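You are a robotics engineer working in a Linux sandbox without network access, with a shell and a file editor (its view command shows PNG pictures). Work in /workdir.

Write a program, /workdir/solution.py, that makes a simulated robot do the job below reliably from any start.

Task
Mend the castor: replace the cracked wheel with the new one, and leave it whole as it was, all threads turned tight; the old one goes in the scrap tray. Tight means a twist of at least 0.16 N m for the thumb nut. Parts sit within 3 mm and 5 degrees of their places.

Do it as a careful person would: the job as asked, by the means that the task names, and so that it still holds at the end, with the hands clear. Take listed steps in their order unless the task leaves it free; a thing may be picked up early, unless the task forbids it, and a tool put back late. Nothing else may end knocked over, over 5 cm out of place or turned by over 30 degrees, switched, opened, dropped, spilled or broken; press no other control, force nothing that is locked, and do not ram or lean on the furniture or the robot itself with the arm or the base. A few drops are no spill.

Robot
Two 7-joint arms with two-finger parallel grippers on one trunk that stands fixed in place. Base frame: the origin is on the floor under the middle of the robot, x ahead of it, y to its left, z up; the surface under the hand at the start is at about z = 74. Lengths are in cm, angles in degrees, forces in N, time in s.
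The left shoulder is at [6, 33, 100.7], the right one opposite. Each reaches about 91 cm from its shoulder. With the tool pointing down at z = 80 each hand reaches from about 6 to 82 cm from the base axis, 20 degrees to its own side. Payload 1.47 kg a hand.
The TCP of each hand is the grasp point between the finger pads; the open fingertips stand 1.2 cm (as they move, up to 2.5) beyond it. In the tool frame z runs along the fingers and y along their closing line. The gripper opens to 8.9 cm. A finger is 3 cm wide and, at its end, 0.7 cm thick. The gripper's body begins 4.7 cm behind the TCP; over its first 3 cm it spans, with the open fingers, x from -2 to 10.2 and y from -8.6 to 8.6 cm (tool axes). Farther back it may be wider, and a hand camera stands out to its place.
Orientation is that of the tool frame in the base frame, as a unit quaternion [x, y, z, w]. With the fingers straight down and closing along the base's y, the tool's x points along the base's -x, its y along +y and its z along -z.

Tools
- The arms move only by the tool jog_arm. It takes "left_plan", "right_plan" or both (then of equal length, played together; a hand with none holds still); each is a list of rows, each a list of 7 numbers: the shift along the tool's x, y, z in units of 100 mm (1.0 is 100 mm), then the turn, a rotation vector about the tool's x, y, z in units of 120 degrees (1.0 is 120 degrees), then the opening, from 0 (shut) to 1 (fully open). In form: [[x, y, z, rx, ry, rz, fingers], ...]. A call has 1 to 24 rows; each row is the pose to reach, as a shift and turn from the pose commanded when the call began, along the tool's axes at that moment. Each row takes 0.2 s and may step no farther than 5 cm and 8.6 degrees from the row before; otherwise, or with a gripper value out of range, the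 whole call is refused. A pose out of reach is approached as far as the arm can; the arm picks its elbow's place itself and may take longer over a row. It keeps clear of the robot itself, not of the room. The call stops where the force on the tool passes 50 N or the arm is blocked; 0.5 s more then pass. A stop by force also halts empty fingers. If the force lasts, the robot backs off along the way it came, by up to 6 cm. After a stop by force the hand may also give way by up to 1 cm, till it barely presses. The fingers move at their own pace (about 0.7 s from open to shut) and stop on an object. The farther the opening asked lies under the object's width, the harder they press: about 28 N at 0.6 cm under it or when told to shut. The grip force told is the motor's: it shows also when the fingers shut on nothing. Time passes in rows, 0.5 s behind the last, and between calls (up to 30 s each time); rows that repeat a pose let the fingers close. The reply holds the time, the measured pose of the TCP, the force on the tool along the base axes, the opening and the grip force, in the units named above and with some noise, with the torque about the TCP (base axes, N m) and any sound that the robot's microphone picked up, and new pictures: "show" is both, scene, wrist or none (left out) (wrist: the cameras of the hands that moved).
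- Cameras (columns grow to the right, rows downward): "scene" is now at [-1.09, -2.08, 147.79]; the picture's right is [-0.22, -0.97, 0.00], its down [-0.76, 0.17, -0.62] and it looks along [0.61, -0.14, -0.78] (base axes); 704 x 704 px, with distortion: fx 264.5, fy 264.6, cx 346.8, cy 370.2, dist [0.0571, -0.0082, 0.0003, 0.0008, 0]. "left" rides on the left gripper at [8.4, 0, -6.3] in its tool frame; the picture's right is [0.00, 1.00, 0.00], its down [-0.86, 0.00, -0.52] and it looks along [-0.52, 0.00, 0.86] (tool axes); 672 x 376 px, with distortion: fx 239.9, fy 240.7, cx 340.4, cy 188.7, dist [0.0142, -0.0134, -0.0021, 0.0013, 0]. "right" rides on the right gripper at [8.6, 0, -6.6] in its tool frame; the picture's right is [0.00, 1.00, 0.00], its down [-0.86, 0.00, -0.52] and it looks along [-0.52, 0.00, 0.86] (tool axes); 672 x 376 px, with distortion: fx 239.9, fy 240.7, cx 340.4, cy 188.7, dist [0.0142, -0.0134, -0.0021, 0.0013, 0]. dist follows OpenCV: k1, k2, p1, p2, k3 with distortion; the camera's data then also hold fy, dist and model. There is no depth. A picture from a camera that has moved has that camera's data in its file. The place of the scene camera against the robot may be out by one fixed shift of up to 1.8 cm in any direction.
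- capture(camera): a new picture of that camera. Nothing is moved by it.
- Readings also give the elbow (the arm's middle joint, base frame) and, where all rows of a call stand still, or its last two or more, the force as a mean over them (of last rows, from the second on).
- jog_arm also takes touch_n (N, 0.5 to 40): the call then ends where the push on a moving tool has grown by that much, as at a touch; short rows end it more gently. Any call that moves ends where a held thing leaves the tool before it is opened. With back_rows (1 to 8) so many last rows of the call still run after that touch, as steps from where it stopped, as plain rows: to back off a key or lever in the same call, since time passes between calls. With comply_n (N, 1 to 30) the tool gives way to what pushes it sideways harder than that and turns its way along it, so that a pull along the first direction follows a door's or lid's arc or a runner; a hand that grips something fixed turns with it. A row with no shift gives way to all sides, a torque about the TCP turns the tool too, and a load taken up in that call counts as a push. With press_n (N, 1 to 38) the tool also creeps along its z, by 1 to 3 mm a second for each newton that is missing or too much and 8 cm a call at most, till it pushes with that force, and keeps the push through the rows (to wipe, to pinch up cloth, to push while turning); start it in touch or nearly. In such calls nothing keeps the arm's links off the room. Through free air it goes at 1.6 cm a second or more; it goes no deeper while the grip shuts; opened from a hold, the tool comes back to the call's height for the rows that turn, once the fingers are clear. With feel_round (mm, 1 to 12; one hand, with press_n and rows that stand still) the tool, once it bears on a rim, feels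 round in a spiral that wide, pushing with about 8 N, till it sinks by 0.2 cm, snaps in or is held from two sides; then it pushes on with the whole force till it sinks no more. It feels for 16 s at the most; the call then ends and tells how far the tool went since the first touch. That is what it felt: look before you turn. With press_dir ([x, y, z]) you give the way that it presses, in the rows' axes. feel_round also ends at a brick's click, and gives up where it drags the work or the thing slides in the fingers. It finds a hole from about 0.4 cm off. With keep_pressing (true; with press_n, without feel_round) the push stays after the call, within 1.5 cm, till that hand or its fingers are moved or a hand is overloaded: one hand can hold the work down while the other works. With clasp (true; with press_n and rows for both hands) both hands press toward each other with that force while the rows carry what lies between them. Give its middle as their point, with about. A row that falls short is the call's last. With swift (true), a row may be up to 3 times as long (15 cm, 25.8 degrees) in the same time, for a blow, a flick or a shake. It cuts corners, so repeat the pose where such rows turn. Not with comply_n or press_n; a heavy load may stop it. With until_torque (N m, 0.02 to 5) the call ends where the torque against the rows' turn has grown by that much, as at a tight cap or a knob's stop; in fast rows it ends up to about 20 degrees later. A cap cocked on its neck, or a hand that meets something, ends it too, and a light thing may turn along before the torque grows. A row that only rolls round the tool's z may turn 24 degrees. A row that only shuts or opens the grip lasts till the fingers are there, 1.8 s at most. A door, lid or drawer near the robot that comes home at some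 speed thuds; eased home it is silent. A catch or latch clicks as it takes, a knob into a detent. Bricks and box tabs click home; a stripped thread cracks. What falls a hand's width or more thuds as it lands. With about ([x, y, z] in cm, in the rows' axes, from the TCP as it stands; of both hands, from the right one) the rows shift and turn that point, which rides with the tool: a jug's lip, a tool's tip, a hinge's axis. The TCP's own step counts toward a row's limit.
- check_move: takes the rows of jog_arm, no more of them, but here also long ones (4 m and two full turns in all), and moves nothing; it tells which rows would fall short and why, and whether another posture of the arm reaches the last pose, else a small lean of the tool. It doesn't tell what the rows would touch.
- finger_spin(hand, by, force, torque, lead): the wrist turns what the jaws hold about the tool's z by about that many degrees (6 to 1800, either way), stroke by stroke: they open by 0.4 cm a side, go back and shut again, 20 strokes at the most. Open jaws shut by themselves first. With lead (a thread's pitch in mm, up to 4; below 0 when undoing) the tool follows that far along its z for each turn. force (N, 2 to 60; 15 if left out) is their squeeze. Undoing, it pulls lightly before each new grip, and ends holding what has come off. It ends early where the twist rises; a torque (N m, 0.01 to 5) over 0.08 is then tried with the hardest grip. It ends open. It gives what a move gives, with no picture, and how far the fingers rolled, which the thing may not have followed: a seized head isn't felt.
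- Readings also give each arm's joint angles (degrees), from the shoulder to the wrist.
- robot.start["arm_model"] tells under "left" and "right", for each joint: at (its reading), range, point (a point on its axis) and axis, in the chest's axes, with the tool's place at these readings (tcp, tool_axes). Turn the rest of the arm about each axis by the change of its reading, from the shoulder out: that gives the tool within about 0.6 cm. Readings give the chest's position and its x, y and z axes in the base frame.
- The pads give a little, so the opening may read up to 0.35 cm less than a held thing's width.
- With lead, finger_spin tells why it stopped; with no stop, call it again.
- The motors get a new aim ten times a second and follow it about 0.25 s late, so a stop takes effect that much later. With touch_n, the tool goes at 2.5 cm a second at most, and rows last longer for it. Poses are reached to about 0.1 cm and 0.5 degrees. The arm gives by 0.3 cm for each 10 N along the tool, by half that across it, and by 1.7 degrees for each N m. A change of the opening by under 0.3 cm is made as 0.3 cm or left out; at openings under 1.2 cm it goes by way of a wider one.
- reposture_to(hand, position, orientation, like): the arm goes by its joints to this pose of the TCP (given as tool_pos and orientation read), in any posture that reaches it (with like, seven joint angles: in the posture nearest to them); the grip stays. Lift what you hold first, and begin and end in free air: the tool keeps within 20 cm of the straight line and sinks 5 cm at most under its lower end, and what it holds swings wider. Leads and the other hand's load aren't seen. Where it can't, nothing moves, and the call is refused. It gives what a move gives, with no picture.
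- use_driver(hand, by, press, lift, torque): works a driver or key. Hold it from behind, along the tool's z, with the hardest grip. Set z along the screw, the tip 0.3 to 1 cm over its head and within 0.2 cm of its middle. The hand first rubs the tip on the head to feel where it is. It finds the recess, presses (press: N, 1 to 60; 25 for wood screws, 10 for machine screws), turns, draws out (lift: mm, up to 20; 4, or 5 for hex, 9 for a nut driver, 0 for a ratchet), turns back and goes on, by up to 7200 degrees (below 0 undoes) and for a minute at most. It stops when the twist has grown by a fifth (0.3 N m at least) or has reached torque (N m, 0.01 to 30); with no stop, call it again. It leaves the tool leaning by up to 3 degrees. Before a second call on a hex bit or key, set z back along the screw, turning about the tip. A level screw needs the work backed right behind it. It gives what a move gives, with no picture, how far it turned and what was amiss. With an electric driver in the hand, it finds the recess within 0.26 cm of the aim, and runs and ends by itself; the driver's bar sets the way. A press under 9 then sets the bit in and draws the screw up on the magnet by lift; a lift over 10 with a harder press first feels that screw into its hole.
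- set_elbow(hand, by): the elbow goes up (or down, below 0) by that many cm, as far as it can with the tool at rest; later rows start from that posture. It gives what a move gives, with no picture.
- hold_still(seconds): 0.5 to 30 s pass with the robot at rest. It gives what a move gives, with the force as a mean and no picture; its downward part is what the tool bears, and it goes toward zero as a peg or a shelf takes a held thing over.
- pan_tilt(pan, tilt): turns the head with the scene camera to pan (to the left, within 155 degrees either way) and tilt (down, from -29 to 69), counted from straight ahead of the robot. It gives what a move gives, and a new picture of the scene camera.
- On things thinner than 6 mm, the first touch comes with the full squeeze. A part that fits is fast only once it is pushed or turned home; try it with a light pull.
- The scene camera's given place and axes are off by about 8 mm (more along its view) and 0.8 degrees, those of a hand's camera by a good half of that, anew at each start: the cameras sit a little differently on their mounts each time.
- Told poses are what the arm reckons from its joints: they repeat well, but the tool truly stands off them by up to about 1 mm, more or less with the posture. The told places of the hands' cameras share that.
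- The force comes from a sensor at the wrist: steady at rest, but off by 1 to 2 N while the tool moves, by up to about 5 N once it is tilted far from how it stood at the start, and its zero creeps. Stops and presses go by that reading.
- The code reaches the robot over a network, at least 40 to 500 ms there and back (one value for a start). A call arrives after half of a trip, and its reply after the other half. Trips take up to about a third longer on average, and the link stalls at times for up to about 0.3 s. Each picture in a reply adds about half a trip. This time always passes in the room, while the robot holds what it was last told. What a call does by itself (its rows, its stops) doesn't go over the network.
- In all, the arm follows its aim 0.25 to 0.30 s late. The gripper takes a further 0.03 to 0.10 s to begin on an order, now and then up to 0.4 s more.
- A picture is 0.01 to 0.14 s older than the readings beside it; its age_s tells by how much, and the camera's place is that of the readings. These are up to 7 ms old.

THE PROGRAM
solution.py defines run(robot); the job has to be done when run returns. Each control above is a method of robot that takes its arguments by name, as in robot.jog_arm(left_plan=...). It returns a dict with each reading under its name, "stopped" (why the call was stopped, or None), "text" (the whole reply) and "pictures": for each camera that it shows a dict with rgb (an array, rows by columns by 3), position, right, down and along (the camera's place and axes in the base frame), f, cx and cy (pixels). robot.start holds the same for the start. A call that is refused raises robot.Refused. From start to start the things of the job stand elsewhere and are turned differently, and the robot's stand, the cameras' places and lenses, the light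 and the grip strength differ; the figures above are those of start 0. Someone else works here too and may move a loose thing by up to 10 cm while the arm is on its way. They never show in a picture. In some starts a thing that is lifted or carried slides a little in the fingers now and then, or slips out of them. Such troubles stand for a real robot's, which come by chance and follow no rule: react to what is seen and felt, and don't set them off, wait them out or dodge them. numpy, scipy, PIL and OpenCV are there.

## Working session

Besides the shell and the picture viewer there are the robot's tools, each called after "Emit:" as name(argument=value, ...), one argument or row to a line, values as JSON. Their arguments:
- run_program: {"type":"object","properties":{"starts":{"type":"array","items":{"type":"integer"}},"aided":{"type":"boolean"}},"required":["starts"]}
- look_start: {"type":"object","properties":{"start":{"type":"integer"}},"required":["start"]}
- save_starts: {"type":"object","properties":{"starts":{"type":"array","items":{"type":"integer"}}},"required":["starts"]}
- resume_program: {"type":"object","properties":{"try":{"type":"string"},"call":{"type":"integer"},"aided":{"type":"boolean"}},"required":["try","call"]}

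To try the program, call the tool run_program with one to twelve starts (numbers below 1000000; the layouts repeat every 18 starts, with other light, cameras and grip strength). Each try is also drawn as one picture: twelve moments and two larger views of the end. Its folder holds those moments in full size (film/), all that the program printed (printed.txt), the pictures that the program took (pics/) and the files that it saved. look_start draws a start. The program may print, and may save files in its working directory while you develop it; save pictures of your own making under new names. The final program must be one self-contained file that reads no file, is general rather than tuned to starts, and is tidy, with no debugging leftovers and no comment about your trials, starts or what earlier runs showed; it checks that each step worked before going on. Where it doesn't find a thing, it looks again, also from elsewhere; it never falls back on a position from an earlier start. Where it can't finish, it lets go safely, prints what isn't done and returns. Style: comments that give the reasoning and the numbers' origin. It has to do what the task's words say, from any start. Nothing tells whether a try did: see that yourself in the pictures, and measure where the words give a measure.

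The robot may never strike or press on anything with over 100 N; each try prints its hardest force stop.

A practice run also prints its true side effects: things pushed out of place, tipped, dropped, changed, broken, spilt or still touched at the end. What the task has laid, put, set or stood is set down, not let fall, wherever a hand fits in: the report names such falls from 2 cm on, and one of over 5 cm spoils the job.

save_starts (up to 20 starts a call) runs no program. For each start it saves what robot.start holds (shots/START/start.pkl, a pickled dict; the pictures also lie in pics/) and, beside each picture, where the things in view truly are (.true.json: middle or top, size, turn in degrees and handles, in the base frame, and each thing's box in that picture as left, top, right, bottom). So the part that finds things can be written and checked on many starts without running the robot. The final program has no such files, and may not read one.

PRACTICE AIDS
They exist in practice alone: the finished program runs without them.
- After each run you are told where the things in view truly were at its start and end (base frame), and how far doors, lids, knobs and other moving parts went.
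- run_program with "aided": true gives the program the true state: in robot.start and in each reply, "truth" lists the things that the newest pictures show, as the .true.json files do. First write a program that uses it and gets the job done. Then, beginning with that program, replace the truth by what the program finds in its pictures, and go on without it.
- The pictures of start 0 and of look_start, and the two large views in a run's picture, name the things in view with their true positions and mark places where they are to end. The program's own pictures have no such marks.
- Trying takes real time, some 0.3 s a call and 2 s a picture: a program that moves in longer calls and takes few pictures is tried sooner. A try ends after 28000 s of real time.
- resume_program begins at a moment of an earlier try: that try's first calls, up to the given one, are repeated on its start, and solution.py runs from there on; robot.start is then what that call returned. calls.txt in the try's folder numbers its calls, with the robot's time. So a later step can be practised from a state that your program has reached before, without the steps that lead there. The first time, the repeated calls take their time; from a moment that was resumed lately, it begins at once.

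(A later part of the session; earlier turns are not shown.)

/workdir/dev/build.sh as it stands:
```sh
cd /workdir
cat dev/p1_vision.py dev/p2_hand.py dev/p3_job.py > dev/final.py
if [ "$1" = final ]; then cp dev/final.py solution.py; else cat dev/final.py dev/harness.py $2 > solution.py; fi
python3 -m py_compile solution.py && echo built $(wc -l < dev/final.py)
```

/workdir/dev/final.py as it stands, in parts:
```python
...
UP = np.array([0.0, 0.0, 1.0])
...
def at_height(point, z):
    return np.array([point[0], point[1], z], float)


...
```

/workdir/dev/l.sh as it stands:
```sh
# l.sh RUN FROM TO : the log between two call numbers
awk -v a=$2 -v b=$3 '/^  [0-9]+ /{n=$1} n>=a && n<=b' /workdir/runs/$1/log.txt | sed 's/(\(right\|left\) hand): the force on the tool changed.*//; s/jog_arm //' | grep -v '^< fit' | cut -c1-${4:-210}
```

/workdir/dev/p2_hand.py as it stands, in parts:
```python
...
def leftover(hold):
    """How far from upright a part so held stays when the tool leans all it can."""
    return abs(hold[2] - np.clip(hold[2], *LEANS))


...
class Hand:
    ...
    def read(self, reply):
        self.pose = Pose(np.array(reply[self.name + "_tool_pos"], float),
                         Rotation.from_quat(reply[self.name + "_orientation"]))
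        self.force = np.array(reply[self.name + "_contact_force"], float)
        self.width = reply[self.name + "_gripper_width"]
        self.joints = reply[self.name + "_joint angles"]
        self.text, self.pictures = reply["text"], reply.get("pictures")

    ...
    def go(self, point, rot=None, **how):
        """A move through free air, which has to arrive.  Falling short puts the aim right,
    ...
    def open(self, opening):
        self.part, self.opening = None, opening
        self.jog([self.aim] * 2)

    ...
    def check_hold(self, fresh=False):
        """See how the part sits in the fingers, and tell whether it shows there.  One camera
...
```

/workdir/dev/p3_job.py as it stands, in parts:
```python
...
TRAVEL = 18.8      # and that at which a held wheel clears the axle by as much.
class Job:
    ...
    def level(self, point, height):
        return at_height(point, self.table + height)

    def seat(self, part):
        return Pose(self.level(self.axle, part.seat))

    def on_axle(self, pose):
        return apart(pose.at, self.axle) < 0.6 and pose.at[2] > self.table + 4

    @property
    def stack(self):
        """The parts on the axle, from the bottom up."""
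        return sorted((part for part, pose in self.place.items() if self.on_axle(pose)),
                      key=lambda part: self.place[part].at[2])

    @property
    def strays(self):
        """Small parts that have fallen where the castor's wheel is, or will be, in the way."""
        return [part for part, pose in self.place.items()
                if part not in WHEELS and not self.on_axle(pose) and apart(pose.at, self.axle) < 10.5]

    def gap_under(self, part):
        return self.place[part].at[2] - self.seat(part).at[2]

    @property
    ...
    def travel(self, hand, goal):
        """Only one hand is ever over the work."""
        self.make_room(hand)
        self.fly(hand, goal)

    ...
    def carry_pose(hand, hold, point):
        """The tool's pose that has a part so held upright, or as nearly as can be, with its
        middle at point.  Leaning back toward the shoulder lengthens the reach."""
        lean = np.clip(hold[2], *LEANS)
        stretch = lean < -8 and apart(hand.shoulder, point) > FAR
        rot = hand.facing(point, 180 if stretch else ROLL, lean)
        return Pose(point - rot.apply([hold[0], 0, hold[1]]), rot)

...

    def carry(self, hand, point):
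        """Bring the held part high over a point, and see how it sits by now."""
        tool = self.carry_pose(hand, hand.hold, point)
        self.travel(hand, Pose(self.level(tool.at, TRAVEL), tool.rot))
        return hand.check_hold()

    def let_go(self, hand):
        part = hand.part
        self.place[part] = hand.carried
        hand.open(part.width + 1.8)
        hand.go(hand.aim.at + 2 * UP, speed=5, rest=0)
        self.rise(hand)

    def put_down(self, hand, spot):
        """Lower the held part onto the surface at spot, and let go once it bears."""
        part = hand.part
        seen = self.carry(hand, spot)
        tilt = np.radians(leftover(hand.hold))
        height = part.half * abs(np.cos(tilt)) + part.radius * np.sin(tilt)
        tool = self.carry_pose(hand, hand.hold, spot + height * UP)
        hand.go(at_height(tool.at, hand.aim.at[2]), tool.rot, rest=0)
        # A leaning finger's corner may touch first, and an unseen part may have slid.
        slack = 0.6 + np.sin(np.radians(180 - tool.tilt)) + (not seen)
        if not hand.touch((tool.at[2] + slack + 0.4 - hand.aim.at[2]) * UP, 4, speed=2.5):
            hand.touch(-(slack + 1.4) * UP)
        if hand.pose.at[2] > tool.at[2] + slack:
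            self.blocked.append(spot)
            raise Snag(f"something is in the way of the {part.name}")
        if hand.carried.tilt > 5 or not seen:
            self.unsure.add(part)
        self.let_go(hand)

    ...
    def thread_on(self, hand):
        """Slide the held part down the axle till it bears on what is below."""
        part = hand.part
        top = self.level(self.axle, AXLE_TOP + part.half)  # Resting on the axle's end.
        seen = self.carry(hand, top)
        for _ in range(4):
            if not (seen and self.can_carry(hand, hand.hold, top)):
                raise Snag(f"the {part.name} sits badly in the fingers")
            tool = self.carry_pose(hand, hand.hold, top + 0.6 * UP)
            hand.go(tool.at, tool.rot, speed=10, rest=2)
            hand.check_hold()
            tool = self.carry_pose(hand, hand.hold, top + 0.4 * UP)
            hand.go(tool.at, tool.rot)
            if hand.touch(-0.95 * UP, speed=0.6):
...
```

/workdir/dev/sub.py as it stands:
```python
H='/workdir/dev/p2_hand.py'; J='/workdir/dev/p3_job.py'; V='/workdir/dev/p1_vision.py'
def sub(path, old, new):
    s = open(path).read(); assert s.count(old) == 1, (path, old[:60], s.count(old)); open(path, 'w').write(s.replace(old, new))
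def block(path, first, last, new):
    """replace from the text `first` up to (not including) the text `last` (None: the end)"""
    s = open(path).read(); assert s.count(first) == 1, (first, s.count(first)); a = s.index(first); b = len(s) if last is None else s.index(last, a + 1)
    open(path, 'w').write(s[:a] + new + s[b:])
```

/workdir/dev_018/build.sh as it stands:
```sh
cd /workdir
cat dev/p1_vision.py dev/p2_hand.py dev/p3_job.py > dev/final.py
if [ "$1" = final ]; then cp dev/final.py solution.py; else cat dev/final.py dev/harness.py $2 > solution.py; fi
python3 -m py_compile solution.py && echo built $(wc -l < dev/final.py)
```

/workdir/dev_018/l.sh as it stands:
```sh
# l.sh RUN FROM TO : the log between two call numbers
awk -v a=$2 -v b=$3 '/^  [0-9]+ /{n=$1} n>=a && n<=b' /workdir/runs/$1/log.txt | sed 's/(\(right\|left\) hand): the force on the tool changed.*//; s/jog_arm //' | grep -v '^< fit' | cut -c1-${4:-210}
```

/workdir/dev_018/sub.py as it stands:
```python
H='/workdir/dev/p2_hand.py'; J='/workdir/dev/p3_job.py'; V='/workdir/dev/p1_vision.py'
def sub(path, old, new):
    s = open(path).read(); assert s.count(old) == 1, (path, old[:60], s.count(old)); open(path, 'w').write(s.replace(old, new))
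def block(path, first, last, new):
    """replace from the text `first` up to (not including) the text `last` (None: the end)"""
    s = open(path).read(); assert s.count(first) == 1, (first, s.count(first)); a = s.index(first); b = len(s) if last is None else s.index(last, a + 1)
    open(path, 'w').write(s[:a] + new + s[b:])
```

```bash
cd /workdir; for x in "52 160 175" "57 154 170" "54 252 268" "58 194 215" "63 131 146"; do set -- $x; echo "== $1"; sh dev/l.sh 022_start$1 $2 $3 200 | grep "SEEN" | cut -c1-200; done; sh dev/l.sh 022_start63 305 400 170 | grep "SEEN\|HOLD\|!!\|^>" | head -70
```

```text
== 52
SEEN 174 new wheel Pose([55.15, 29.03, 75.87],tilt 0.0 yaw -0) share 0.89 err [0.05, 0.03, -0.03] true [55.1, 29.0, 75.9] tilt 0
== 57
SEEN 168 new wheel Pose([46.05, 1.44, 75.85],tilt 0.0 yaw 0) share 0.92 err [-0.05, 0.04, -0.05] true [46.1, 1.4, 75.9] tilt 0
== 54
SEEN 266 cap Pose([50.53, -8.36, 74.81],tilt 0.0 yaw 0) share 0.97 err [-0.07, -0.16, -0.09] true [50.6, -8.2, 74.9] tilt 0
== 58
SEEN 208 collar Pose([34.81, 17.93, 74.51],tilt 0.0 yaw 0) share 0.89 err [0.01, 0.03, 0.01] true [34.8, 17.9, 74.5] tilt 0
SEEN 212 collar Pose([34.82, 17.91, 74.51],tilt 0.0 yaw 0) share 0.90 err [0.02, 0.01, 0.01] true [34.8, 17.9, 74.5] tilt 0
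== 63
SEEN 145 cracked wheel Pose([39.84, -6.36, 75.82],tilt 0.0 yaw -0) share 0.90 err [0.04, -0.06, -0.08] true [39.8, -6.3, 75.9] tilt 0
SEEN 305 thumb nut Pose([61.0, -0.04, 84.38],tilt 0.0 yaw 0) share 0.81 err [0.0, -0.04, -0.02] true [61.0, 0.0, 84.4] tilt 0
> step()
> fasten()
> put_on(cap)
> fetch(cap, left, [61.0, -0.04, 80.78])
> find(cap, left)
> locate(left, cap, [38.62, 4.51, 74.82])
SEEN 313 cap Pose([38.6, 4.52, 74.82],tilt 180.0 yaw 180) share 0.95 err [0.0, 0.02, -0.08] true [38.6, 4.5, 74.9] tilt 180
> pick(left, cap, [61.0, -0.04, 80.78])
> plan_grip(left, cap, [61.0, -0.04, 80.78])
> reach_for(left, cap, Pose([37.91, 3.73, 76.89],tilt 150.0 yaw -131))
HOLD 321 cap ok=True fresh hold [0.14, 2.37, -149.99] est Pose([38.64, 4.53, 74.82],tilt 179.9 yaw -131) err [0.04, 0.03, -0.08] true tilt 180
> put_away(left)
> free_spot(left, [44.0, 11.96, 80.78], left)
> put_down(left, [43.0, 20.46, 73.92])
HOLD 326 cap ok=True  hold [0.15, 2.36, -150.02] est Pose([43.0, 20.5, 91.7],tilt 90.1 yaw -168) err [0.0, -0.1, -0.1] true tilt 90
!! 328 t=1025.9 SNAG in put_down: the cap has left the fingers
> back_off()
> step()
> find(cap, left)
> locate(left, cap, [42.9, 20.44, 89.35])
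SEEN 342 cap Pose([47.68, 27.78, 74.88],tilt 87.0 yaw -88) share 0.97 err [-0.02, -0.02, -0.12] true [47.7, 27.8, 75.0] tilt 85
> fasten()
> put_on(cap)
> fetch(cap, left, [61.0, -0.04, 80.78])
> find(cap, left)
> locate(left, cap, [47.68, 27.78, 74.88])
SEEN 346 cap Pose([47.69, 27.79, 74.88],tilt 86.6 yaw -88) share 0.97 err [-0.01, -0.01, -0.12] true [47.7, 27.8, 75.0] tilt 85
> pick(left, cap, [61.0, -0.04, 80.78])
> plan_grip(left, cap, [61.0, -0.04, 80.78])
> reach_for(left, cap, Pose([47.73, 27.29, 76.63],tilt 180.0 yaw -86))
HOLD 353 cap ok=True fresh hold [-0.64, 1.69, -86.66] est Pose([47.69, 27.96, 74.88],tilt 86.7 yaw 97) err [-0.01, 0.16, -0.22] true tilt 86
> put_away(left)
> free_spot(left, [44.0, 11.96, 80.78], left)
> put_down(left, [39.0, 15.96, 73.92])
HOLD 358 cap ok=True  hold [-0.64, 1.68, -86.76] est Pose([39.1, 15.92, 91.39],tilt 27.0 yaw 63) err [-0.0, -0.08, -0.21] true tilt 26
!! 361 t=1092.9 SNAG in put_down: the cap has left the fingers
> back_off()
> step()
> find(cap, left)
> locate(left, cap, [39.03, 15.9, 77.8])
SEEN 376 cap Pose([41.88, 22.71, 74.88],tilt 90.1 yaw 52) share 0.98 err [-0.02, 0.01, -0.12] true [41.9, 22.7, 75.0] tilt 90
> fasten()
> put_on(cap)
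> fetch(cap, left, [61.0, -0.04, 80.78])
> find(cap, left)
> locate(left, cap, [41.88, 22.71, 74.88])
SEEN 380 cap Pose([41.88, 22.7, 74.85],tilt 90.4 yaw 52) share 0.96 err [-0.02, 0.0, -0.15] true [41.9, 22.7, 75.0] tilt 90
> pick(left, cap, [61.0, -0.04, 80.78])
> plan_grip(left, cap, [61.0, -0.04, 80.78])
> reach_for(left, cap, Pose([41.62, 22.28, 76.6],tilt 180.0 yaw -121))
HOLD 387 cap ok=True fresh hold [-0.67, 1.77, -90.33] est Pose([42.02, 22.87, 74.86],tilt 90.4 yaw -107) err [0.12, 0.17, -0.24] true tilt 90
> put_away(left)
> free_spot(left, [44.0, 11.96, 80.78], left)
> put_down(left, [35.5, 9.46, 73.92])
HOLD 392 cap ok=True  hold [-0.65, 1.75, -90.38] est Pose([35.56, 9.43, 91.32],tilt 30.3 yaw 52) err [-0.04, -0.07, -0.28] true tilt 30
> let_go(left)
> fasten()
> step()
```

```bash
cd /workdir; sh dev/l.sh 022_start63 319 329 260 | grep -v "^      T\|^[<>]"; sh dev/l.sh 022_start63 351 362 260 | grep -v "^      T\|^[<>]"; cat dev/t7.py; python3 dev/t7.py 2>&1 | tail -40
```

```text
  319 1010.2 l {'touch_n': 3.0} p[37.96, 3.73, 76.92] F[-1.2, -1.9, -0.6] w3.88 g0.0 J[20, 24, 35, 128, -55, 56, -35] 
  320 1012.2 l  p[37.94, 3.73, 76.94] F[-1.5, -1.9, -0.1] w2.07 g28.1 J[20, 24, 35, 128, -55, 56, -35] 
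  321 1013.3 l {'show': 'wrist'} p[37.94, 3.73, 76.94] F[-1.5, -1.9, 0.0] w2.07 g28.1 J[20, 24, 35, 128, -55, 56, -35] 
HOLD 321 cap ok=True fresh hold [0.14, 2.37, -149.99] est Pose([38.64, 4.53, 74.82],tilt 179.9 yaw -131) err [0.04, 0.03, -0.08] true tilt 180
  322 1014.7 l  p[37.54, 3.41, 77.75] F[-0.9, -1.8, -1.0] w2.07 g27.6 J[20, 23, 36, 128, -54, 56, -36] 
  323 1017.0 l  p[33.28, -1.55, 89.01] F[-0.9, -1.7, -0.8] w2.07 g27.4 J[23, 12, 44, 121, -38, 70, -45] 
  324 1018.2 l  p[33.33, -1.58, 92.73] F[-0.9, -1.6, -0.3] w2.07 g27.1 J[22, 8, 45, 118, -34, 74, -49] 
  325 1021.8 l  p[43.66, 22.5, 92.75] F[-3.7, 0.3, -1.0] w2.07 g27.9 J[-2, 10, -11, 125, 49, 89, -143] 
  326 1022.9 l {'show': 'wrist'} p[43.67, 22.51, 92.76] F[-3.7, 0.3, -1.0] w2.07 g27.6 J[-2, 10, -11, 125, 49, 89, -143] 
HOLD 326 cap ok=True  hold [0.15, 2.36, -150.02] est Pose([43.0, 20.5, 91.7],tilt 90.1 yaw -168) err [0.0, -0.1, -0.1] true tilt 90
  327 1024.2 l  p[43.66, 22.51, 92.76] F[-3.9, 0.3, -1.1] w2.07 g27.5 J[-2, 10, -11, 125, 49, 89, -143] 
  328 1025.9 l {'touch_n': 4} p[43.57, 22.45, 90.41] F[-3.9, 0.4, -0.9] w0.0 g22.5 J[-2, 12, -10, 126, 50, 87, -146] ['heard: thud', 'stopped in row 5 (left hand): the held thing left the tool; the commanded pose is now the measured one']
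!! 328 t=1025.9 SNAG in put_down: the cap has left the fingers
  329 1027.4 l  p[43.56, 22.44, 90.4] F[-3.9, 0.3, -0.9] w1.81 g0.1 J[-2, 12, -10, 126, 50, 87, -146] 
  351 1072.6 l {'touch_n': 3.0} p[47.7, 27.34, 76.65] F[-1.1, -0.3, -0.9] w3.91 g0.0 J[9, 13, -1, 139, 0, 28, -78] 
  352 1074.5 l  p[47.73, 27.32, 76.57] F[-0.9, -0.2, -0.8] w2.07 g28.1 J[9, 13, -1, 139, 0, 27, -78] 
  353 1075.6 l {'show': 'wrist'} p[47.73, 27.32, 76.57] F[-0.9, -0.1, -0.7] w2.07 g27.8 J[9, 13, -1, 139, 0, 27, -78] 
HOLD 353 cap ok=True fresh hold [-0.64, 1.69, -86.66] est Pose([47.69, 27.96, 74.88],tilt 86.7 yaw 97) err [-0.01, 0.16, -0.22] true tilt 86
  354 1077.0 l  p[47.72, 27.32, 77.58] F[-0.9, -0.1, -1.0] w2.07 g28.3 J[9, 12, -1, 139, 0, 29, -78] 
  355 1079.3 l  p[47.71, 27.32, 90.62] F[-1.1, -0.1, -0.9] w2.07 g27.8 J[9, -5, -1, 133, 0, 52, -78] 
  356 1080.4 l  p[47.75, 27.32, 92.79] F[-0.9, -0.5, -1.0] w2.07 g28.4 J[9, -7, -1, 131, 0, 55, -78] 
  357 1083.3 l  p[39.62, 16.92, 92.79] F[-3.4, 0.6, -1.0] w2.07 g27.8 J[8, 6, -12, 129, 49, 88, -143] 
  358 1084.4 l {'show': 'wrist'} p[39.61, 16.92, 92.79] F[-3.4, 0.8, -0.9] w2.07 g27.5 J[8, 6, -12, 129, 49, 88, -143] 
HOLD 358 cap ok=True  hold [-0.64, 1.68, -86.76] est Pose([39.1, 15.92, 91.39],tilt 27.0 yaw 63) err [-0.0, -0.08, -0.21] true tilt 26
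  359 1085.7 l  p[39.61, 16.92, 92.78] F[-3.5, 0.6, -1.0] w2.07 g28.1 J[8, 6, -12, 129, 49, 88, -143] 
  360 1089.7 l {'touch_n': 4} p[39.6, 16.9, 85.32] F[-3.7, 0.7, -1.0] w2.07 g27.7 J[7, 16, -10, 130, 52, 82, -152] 
  361 1092.9 l {'touch_n': 4} p[39.55, 16.91, 79.2] F[-3.4, 0.6, -1.3] w0.0 g21.6 J[9, 25, -11, 129, 55, 78, -159] ['stopped in row 13 (left hand): the held thing left the tool; the commanded pose is now the measured one']
!! 361 t=1092.9 SNAG in put_down: the cap has left the fingers
  362 1094.4 l  p[39.57, 16.91, 79.19] F[-3.6, 0.7, -1.2] w1.81 g0.0 J[9, 25, -11, 129, 55, 78, -159] 
"""natural slips: where the hand was and where the part came to rest"""
import sys,re,glob
for run in sys.argv[1:]:
    try: L=open(run+'/log.txt').read().split('\n')
    except: continue
    axle=[l for l in L if l.startswith('CAL')][-1].split('axle')[1] if any(l.startswith('CAL') for l in L) else ''
    for i,l in enumerate(L):
        if l.startswith('!!') and 'has left' in l and not any(x.startswith('DROP') for x in L[i-3:i]):
            name=re.search(r': the (.*) has left',l)[1]
            call=[x for x in L[:i] if re.match(r'  \d+ ',x)][-1]
            grip=[x for x in L[:i] if re.match(r'  \d+ ',x)]
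            k=len(grip)-2
            while k>0 and (float(re.search(r' g([\d.]+)',grip[k])[1])>15 if ' g' in grip[k] else True): k-=1
            seen=next((x for x in L[i:] if x.startswith('SEEN') and name in x),'')
            print(run[5:], l.split('SNAG in ')[1].split(':')[0], name, 'axle',axle, 'from',re.search(r'p\[.*?\]',grip[k+1])[0], 'dt',round(float(call.split()[1])-float(grip[k+1].split()[1]),1), 'at',re.search(r'p\[.*?\]',call)[0], '->', seen.split('true')[-1] if 'true' in seen else seen[:90])
```

```bash
cd /workdir; grep -h -o "heard: [a-z ,]*" runs/02[0-2]*/log.txt | sort | uniq -c; grep -n "finger_spin" runs/022_start56/log.txt | cut -c1-420; tail -32 runs/022_start56/log.txt | grep -v "^      T" | cut -c1-230; grep -n "spin" runs/022_start56/calls.txt | tail -3 | cut -c1-200
```

```text
     28 heard: pop
     22 heard: snap
     33 heard: thud
      1 heard: thud, thud
109:  53 178.4 finger_spin r {'by': -900, 'force': 20, 'lead': -1.5} p[61.01, -9.96, 86.62] F[-0.2, 0.1, -0.2] w5.29 g0.1 J[-7, 35, 37, 93, -24, 60, -166] ['fingers rolled: -811.0', 'strokes: 7']
110:  54 241.1 finger_spin r {'by': -900, 'force': 20, 'lead': -1.5} p[61.01, -10.03, 87.0] F[-0.7, 0.1, -0.3] w5.18 g0.1 J[-8, 35, 39, 93, -24, 60, -166] ['fingers rolled: -720.0', 'strokes: 5']
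111:  55 301.1 finger_spin r {'by': -900, 'force': 20, 'lead': -1.5} p[61.04, -10.03, 87.76] F[-0.3, -0.1, -0.9] w3.49 g28.2 J[-9, 35, 40, 92, -24, 61, -167] ['fingers rolled: -720.0', 'strokes: 5', 'stopped: it has come off its thread and is still held']
554:  251 712.7 finger_spin r {'by': 900, 'force': 20, 'lead': 1.5, 'torque': 0.25} p[61.01, -10.02, 87.0] F[-1.2, -0.2, -0.7] w5.18 g0.2 J[27, 30, -5, 92, 2, 58, 88] ['fingers rolled: 900.0', 'strokes: 6']
555:  252 777.5 finger_spin r {'by': 900, 'force': 20, 'lead': 1.5, 'torque': 0.25} p[61.03, -9.96, 86.63] F[-1.1, -0.3, -0.6] w5.18 g0.0 J[28, 31, -7, 92, 3, 58, 89] ['fingers rolled: 900.0', 'strokes: 7']
556:  253 815.8 finger_spin r {'by': 900, 'force': 20, 'lead': 1.5, 'torque': 0.25} p[60.98, -9.96, 86.49] F[-1.2, -0.8, -0.7] w5.18 g0.2 J[20, 31, 4, 92, -3, 59, 31] ['fingers rolled: 348.0', 'strokes: 5', 'stopped: the twist at the wrist rose to the torque asked for']
< feel_cap = 87.47
  302 904.2 jog_arm r {'press_n': 22} p[61.1, -9.96, 89.83] F[-8.1, -4.0, 21.4] w0.0 g22.3 J[3, 30, 24, 91, -13, 62, -82] ['heard: snap']
  303 905.3 jog_arm r  p[61.04, -9.98, 89.87] F[-0.8, -0.9, 0.0] w0.0 g21.8 J[3, 30, 24, 91, -13, 62, -82] 
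> plan_grip(right, cap)
< plan_grip = Pose([61.02, -9.99, 88.34],tilt 180.0 yaw 113)
> reach_for(right, cap, Pose([61.02, -9.99, 88.34],tilt 180.0 yaw 113))
  304 906.5 jog_arm r  p[61.02, -9.95, 92.84] F[-0.9, -0.2, -0.4] w0.0 g22.3 J[3, 28, 25, 88, -12, 66, -82] 
  305 907.6 jog_arm r  p[60.99, -9.98, 90.97] F[-0.8, -0.4, -0.6] w3.89 g0.1 J[4, 29, 24, 90, -13, 64, -82] 
  306 908.7 jog_arm r {'touch_n': 4} p[60.99, -10.0, 90.91] F[-0.6, 0.1, -0.2] w3.89 g0.0 J[4, 29, 24, 90, -13, 64, -82] 
  307 911.5 jog_arm r {'touch_n': 3.0} p[61.01, -10.02, 88.34] F[-1.2, -0.6, -0.2] w3.89 g0.0 J[4, 31, 24, 92, -14, 60, -82] 
< reach_for = [0.0, 0.0, 2.62]
  308 913.0 jog_arm r  p[61.0, -10.02, 88.35] F[-1.3, -0.7, 0.3] w2.09 g27.9 J[4, 31, 24, 92, -14, 60, -82] 
  309 914.5 jog_arm r {'touch_n': 3.0} p[61.0, -10.02, 88.35] F[-1.4, -0.7, 0.1] w2.09 g28.3 J[4, 31, 24, 92, -14, 60, -82] ["stopped in row 4 (right hand): the force on the tool changed by as much as was asked; the commanded pose
> let_go(right)
  310 915.8 jog_arm r  p[61.0, -10.02, 88.35] F[-1.1, -0.7, 0.0] w3.85 g0.1 J[4, 31, 24, 92, -14, 60, -82] 
  311 917.0 jog_arm r  p[60.97, -10.0, 90.41] F[-0.9, -0.4, -0.5] w3.85 g0.1 J[4, 29, 24, 90, -14, 63, -82] 
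  312 917.9 jog_arm r  p[60.96, -10.05, 92.79] F[-1.4, -0.4, -0.6] w3.85 g0.0 J[4, 28, 24, 88, -13, 66, -82] 
< step = False
> step()
  313 921.0 jog_arm r  p[53.92, -50.09, 105.8] F[-0.9, -0.6, -0.3] w8.89 g0.0 J[-25, 6, 5, 95, 0, 79, -90] 
  314 922.1 pan_tilt None 
> fasten()
> still_scrapped()
> spot_tray()
< spot_tray = (Pose([50.2, -43.8, 73.96],tilt 0.0 yaw 6), 0.57)
< fit ([0.3, -0.1, -0.58], 0.81)
< fit_tray = (Pose([50.5, -43.9, 73.96],tilt 0.0 yaw 5), 0.81)
< spot_tray = Pose([50.5, -43.9, 73.96],tilt 0.0 yaw 5)
< spot = ([50.46, -43.93, 75.86])
< still_scrapped = True
< step = True
251:251 712.7 s finger_spin
252:252 777.5 s finger_spin
253:253 815.8 s finger_spin
```

```bash
cd /workdir; cat > solution.py <<'EOF'
import numpy as np
def run(robot):
    def j(rz, f, n=3):
        r = robot.jog_arm(right_plan=[[0,0,0,0,0,rz/120,f]]*n)
        return r
    r = j(0, 0); print('grip', r['right_gripper_width'], r['right_wrist_torque'])
    out = []
    for k in range(30):
        r = j(-1.0, 0); out.append(round(r['right_wrist_torque'][2], 3))
    print('undo', out)
    out = []
    for k in range(60):
        r = j(1.5, 0); out.append(round(r['right_wrist_torque'][2], 2))
        if 'heard' in r['text']: out.append([l for l in r['text'].split('\n') if 'heard' in l])
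    print('tighten', out)
    r = j(0, 0.6)
EOF
```

```text
(no output)
```

Emit:
resume_program(
  try="022_start56",
  call=253,
  aided=true,
)

```text
start 56: the program ran to its end; ended at 938 s after 92 calls; force stops 0; side effects: none; picture: runs/023_start56/film.png
truly, at the start (base frame, cm): new wheel middle [62.3, 24.0, 75.9], turned -29.0 degrees; brass collar middle [61.0, -10.0, 83.1], turned -90.0 degrees; thumb nut middle [61.0, -10.0, 84.4], turned -90.0 degrees; axle cap middle [61.0, -10.0, 86.5], turned -90.0 degrees; cracked wheel middle [61.0, -10.0, 80.7], turned -90.0 degrees; scrap tray top [50.3, -43.8, 74.4], turned -85.0 degrees
truly, at the end (base frame, cm): new wheel middle [61.0, -10.0, 80.7], turned -87.0 degrees; brass collar middle [61.0, -10.0, 83.1], turned -90.0 degrees; thumb nut middle [61.0, -10.0, 84.4], turned -83.0 degrees; axle cap middle [44.1, -22.0, 74.9], turned -97.0 degrees; cracked wheel middle [50.4, -43.7, 76.3], turned -126.0 degrees; scrap tray top [50.3, -43.8, 74.4], turned -85.0 degrees; leaflet middle [88.5, -13.6, 87.3], turned -82.0 degrees; scrap tray middle [50.3, -43.8, 75.5], turned -85.0 degrees
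grip 3.49 [0.11, -0.2, 0.01]
undo [-0.22, -0.3, -0.24, -0.28, -0.23, -0.27, -0.22, -0.23, -0.2, -0.22, -0.18, -0.16, -0.18, -0.16, -0.12, -0.14, -0.14, -0.13, -0.12, -0.11, -0.11, -0.08, -0.07, -0.06, -0.05, -0.05, -0.04, -0.02, -0.04, -0.02]
tighten [0.03, 0.03, 0.06, 0.08, 0.08, 0.11, 0.1, 0.05, 0.11, 0.15, 0.19, 0.12, 0.21, 0.21, 0.21, 0.27, 0.25, 0.25, 0.25, 0.27, 0.25, 0.48, 0.59, 0.67, 0.63, 0.55, 0.52, 0.47, 0.48, 0.44, 0.41, 0.38, 0.37, 0.33, 0.26, 0.25, 0.24, 0.23, 0.12, 0.18, 0.36, 0.5, 0.56, 0.69, 0.62, 0.56, 0.5, 0.48, 0.36, 0.43, 0.4, 0.39, 0.35, 0.3, 0.27, 0.25, 0.25, 0.22, 0.11, 0.17]
```

```bash
cd /workdir; sh dev/build.sh; python3 dev/t7.py runs/01[0-9]_* runs/02[0-2]_* 2>&1 | cut -c1-200
```

```text
built 1395
013_start1 lower collar axle  [66.05, 10.03, 80.63] from p[66.11, 10.01, 85.22] dt 12.3 at p[50.6, 24.54, 79.16] -> 
017_start11 pick new wheel axle  [71.0, 9.98, 80.62] from p[66.06, 28.04, 79.11] dt 3.5 at p[66.12, 28.12, 90.24] ->  [66.1, 28.2, 75.9] tilt 0
017_start11 pick thumb nut axle  [71.0, 9.98, 80.62] from p[50.95, 14.9, 76.57] dt 3.7 at p[50.92, 14.82, 90.57] ->  [50.6, 15.0, 74.7] tilt 0
017_start12 thread_on collar axle  [65.96, 5.03, 80.75] from p[41.7, 15.38, 76.52] dt 6.3 at p[59.21, 7.99, 92.79] ->  [54.0, 10.1, 74.5] tilt 0
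017_start5 put_down new wheel axle  [65.99, -5.01, 80.64] from p[60.5, 24.8, 79.08] dt 4.8 at p[60.48, 24.87, 92.77] ->  [60.5, 24.9, 75.9] tilt 0
017_start8 draw_off cracked wheel axle  [60.97, 0.02, 80.73] from p[61.05, -0.06, 84.0] dt 2.4 at p[60.98, -0.08, 88.79] ->  [61.0, 0.0, 80.7] tilt 0
017_start8 draw_off cracked wheel axle  [60.97, 0.02, 80.73] from p[60.99, -0.06, 83.96] dt 1.6 at p[61.04, -0.01, 86.75] ->  [61.0, 0.0, 80.7] tilt 0
017_start8 pick collar axle  [60.97, 0.02, 80.73] from p[39.08, 6.96, 76.66] dt 3.8 at p[39.05, 6.95, 90.75] ->  [39.1, 7.0, 74.5] tilt 0
018_start20 pick collar axle  [61.01, -10.0, 80.63] from p[54.19, -3.82, 76.48] dt 4.1 at p[54.15, -3.84, 88.58] ->  [53.1, -2.6, 74.5] tilt 180
018_start20 pick thumb nut axle  [61.01, -10.0, 80.63] from p[40.98, -14.83, 76.43] dt 3.7 at p[40.93, -14.89, 83.98] ->  [41.0, -14.9, 74.7] tilt 0
018_start21 pick new wheel axle  [61.0, -4.97, 80.67] from p[60.11, 16.43, 80.34] dt 0.0 at p[60.11, 16.43, 80.34] ->  [60.0, 16.4, 75.9] tilt 0
018_start22 put_down collar axle  [61.07, -0.06, 80.64] from p[61.02, -0.01, 85.22] dt 7.2 at p[41.43, 11.6, 92.52] ->  [31.3, 3.9, 74.5] tilt 180
018_start22 pick cracked wheel axle  [61.07, -0.06, 80.64] from p[38.05, -9.07, 79.1] dt 4.1 at p[37.99, -9.09, 88.74] ->  [38.0, -9.0, 75.9] tilt 0
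018_start23 pick thumb nut axle  [66.01, -5.01, 80.56] from p[53.41, -15.14, 78.56] dt 4.3 at p[56.68, -15.59, 90.98] ->  [49.4, -14.9, 74.7] tilt 180
018_start25 pick new wheel axle  [66.08, 9.97, 80.6] from p[61.49, 28.63, 79.15] dt 3.4 at p[61.49, 28.69, 91.14] ->  [62.8, 28.9, 75.9] tilt 0
018_start25 pick new wheel axle  [66.08, 9.97, 80.6] from p[62.83, 28.95, 79.13] dt 4.1 at p[62.85, 28.83, 91.07] ->  [61.9, 28.7, 75.9] tilt 0
018_start26 put_down cap axle  [61.02, 0.03, 80.7] from p[57.74, 5.04, 78.44] dt 13.6 at p[42.98, 17.86, 92.77] ->  [57.9, 2.5, 76.9] tilt 129
018_start26 thread_on cap axle  [61.02, 0.03, 80.7] from p[52.28, 21.43, 76.57] dt 6.7 at p[58.69, 31.65, 90.53] ->  [47.3, 34.5, 74.9] tilt 180
019_start33 put_down cracked wheel axle  [71.0, 9.96, 80.76] from p[70.99, 9.94, 83.78] dt 6.1 at p[57.73, -1.07, 92.65] ->  [57.6, 4.3, 75.9] tilt 0
019_start33 pick collar axle  [71.0, 9.96, 80.76] from p[54.06, 22.06, 78.35] dt 0.0 at p[54.06, 22.06, 78.35] ->  [54.4, 22.1, 74.5] tilt 0
019_start33 put_down thumb nut axle  [71.0, 9.96, 80.76] from p[70.56, 10.09, 86.78] dt 7.1 at p[53.62, 20.54, 92.66] ->  [49.3, 25.7, 74.7] tilt 180
021_start47 pick collar axle  [71.03, 9.98, 80.85] from p[40.96, 41.06, 76.6] dt 3.8 at p[41.0, 41.02, 90.27] ->  [29.1, 36.9, 75.3] tilt 90
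021_start47 put_down cap axle  [71.03, 9.98, 80.85] from p[41.95, 19.69, 76.75] dt 7.5 at p[52.09, 30.42, 92.76] ->  [-30.3, 40.2, 1.0] tilt 90
022_start55 put_down thumb nut axle  [65.98, 9.99, 80.67] from p[65.95, 10.02, 87.87] dt 13.2 at p[42.99, 17.91, 92.69] ->  [43.0, 18.0, 74.7] tilt 0
022_start58 put_down thumb nut axle  [61.01, 0.03, 80.69] from p[61.0, 0.07, 87.77] dt 8.5 at p[40.03, 18.01, 92.78] ->  [39.9, 18.1, 74.7] tilt 0
022_start58 thread_on cap axle  [61.01, 0.03, 80.69] from p[43.97, 11.96, 76.65] dt 5.3 at p[43.96, 12.05, 92.75] ->  [44.5, 11.3, 74.9] tilt 0
022_start60 put_down cap axle  [66.03, -4.94, 80.65] from p[66.02, -4.88, 88.18] dt 12.1 at p[49.09, -16.81, 90.32] ->  [33.8, 5.9, 75.0] tilt 90
022_start63 put_down cap axle  [61.02, -0.07, 80.78] from p[60.99, -0.02, 88.2] dt 6.5 at p[43.88, 11.97, 92.74] ->  [38.6, 4.5, 74.9] tilt 180
022_start63 put_down cap axle  [61.02, -0.07, 80.78] from p[37.94, 3.73, 76.94] dt 13.7 at p[43.57, 22.45, 90.41] ->  [47.7, 27.8, 75.0] tilt 85
022_start63 put_down cap axle  [61.02, -0.07, 80.78] from p[47.73, 27.32, 76.57] dt 18.4 at p[39.55, 16.91, 79.2] ->  [41.9, 22.7, 75.0] tilt 90
022_start64 pick cracked wheel axle  [61.01, -0.11, 79.64] from p[38.56, -2.62, 79.2] dt 3.1 at p[38.53, -2.63, 86.25] ->  [38.2, -2.8, 75.9] tilt 0
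```

```bash
cd /workdir; cat > /tmp/e3.py <<'EOF'
exec(open('/workdir/dev/sub.py').read())
block(J, '    def carry(self', '    def let_go(self', '''    def carry(self, hand, point):
        """Bring the held part to a point in free air, and see how it sits by now."""
        self.travel(hand, self.carry_pose(hand, hand.hold, point))
        return hand.check_hold()

''')
block(J, '    def put_down(self', '        # A leaning finger', '''    def put_down(self, hand, spot):
        """Lower the held part onto the surface at spot, and let go once it bears.  The last
        4.5 cm are felt for: no loose thing here is taller, should one be moved there."""
        part = hand.part
        seen = self.carry(hand, spot + (4.5 + hand.overhang) * UP)
        tool = self.carry_pose(hand, hand.hold, spot + hand.overhang * UP)
        hand.go(at_height(tool.at, hand.aim.at[2]), tool.rot, rest=0)
''')
sub(J, "        seen = self.carry(hand, top)\n", "        seen = self.carry(hand, top + 1.5 * UP)\n")
sub(H, '''    @property
    def has_lost''', '''    @property
    def overhang(self):
        """How far the held part reaches below its middle, when as upright as can be."""
        tilt = np.radians(leftover(self.hold))
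        return self.part.half * abs(np.cos(tilt)) + self.part.radius * np.sin(tilt)

    @property
    def has_lost''')
EOF
python3 /tmp/e3.py; sed -n '/def put_down/,/def put_away/p' dev/p3_job.py; sed -n '/def thread_on/,/def screw_down/p' dev/p3_job.py
```

```text
    def put_down(self, hand, spot):
        """Lower the held part onto the surface at spot, and let go once it bears.  The last
        4.5 cm are felt for: no loose thing here is taller, should one be moved there."""
        part = hand.part
        seen = self.carry(hand, spot + (4.5 + hand.overhang) * UP)
        tool = self.carry_pose(hand, hand.hold, spot + hand.overhang * UP)
        hand.go(at_height(tool.at, hand.aim.at[2]), tool.rot, rest=0)
        # A leaning finger's corner may touch first, and an unseen part may have slid.
        slack = 0.6 + np.sin(np.radians(180 - tool.tilt)) + (not seen)
        if not hand.touch((tool.at[2] + slack + 0.4 - hand.aim.at[2]) * UP, 4, speed=2.5):
            hand.touch(-(slack + 1.4) * UP)
        if hand.pose.at[2] > tool.at[2] + slack:
            self.blocked.append(spot)
            raise Snag(f"something is in the way of the {part.name}")
        if hand.carried.tilt > 5 or not seen:
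            self.unsure.add(part)
        self.let_go(hand)

    def put_away(self, hand):
    def thread_on(self, hand):
        """Slide the held part down the axle till it bears on what is below."""
        part = hand.part
        top = self.level(self.axle, AXLE_TOP + part.half)  # Resting on the axle's end.
        seen = self.carry(hand, top + 1.5 * UP)
        for _ in range(4):
            if not (seen and self.can_carry(hand, hand.hold, top)):
                raise Snag(f"the {part.name} sits badly in the fingers")
            tool = self.carry_pose(hand, hand.hold, top + 0.6 * UP)
            hand.go(tool.at, tool.rot, speed=10, rest=2)
            hand.check_hold()
            tool = self.carry_pose(hand, hand.hold, top + 0.4 * UP)
            hand.go(tool.at, tool.rot)
            if hand.touch(-0.95 * UP, speed=0.6):
                # Feeling round finds the hole from 3 mm; farther off it would tip the part.
                if hand.check_hold() and apart(hand.carried.at, self.axle) < 0.25:
                    hand.press(8, feel_round=2.5)
            if hand.check_hold() and hand.carried.at[2] < top[2] - 0.35:
                break
            hand.go(at_height(hand.aim.at, tool.at[2] + 0.6), speed=5)
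            seen = hand.check_hold()
        else:
            raise Snag(f"the {part.name} doesn't find the axle")
        end = self.seat(part).at[2] + NUT_TRAVEL * (part is NUT)
        for _ in range(4):
            left = hand.carried.at[2] - end
            if left > 0.8:
                hand.touch((0.6 - left) * UP, 5, speed=2)
            hand.press(8)
            if hand.carried.at[2] < end + 0.3:
                return
        raise Snag(f"the {part.name} sticks on the axle")

    def screw_down(self, hand):
```

```bash
cd /workdir; python3 - <<'EOF'
exec(open('/workdir/dev/sub.py').read())
sub(J, "seen = self.carry(hand, top + 1.5 * UP)", "seen = self.carry(hand, self.level(top, TRAVEL - hand.hold[1]))")
EOF
sh dev/build.sh
```

```text
built 1399
```

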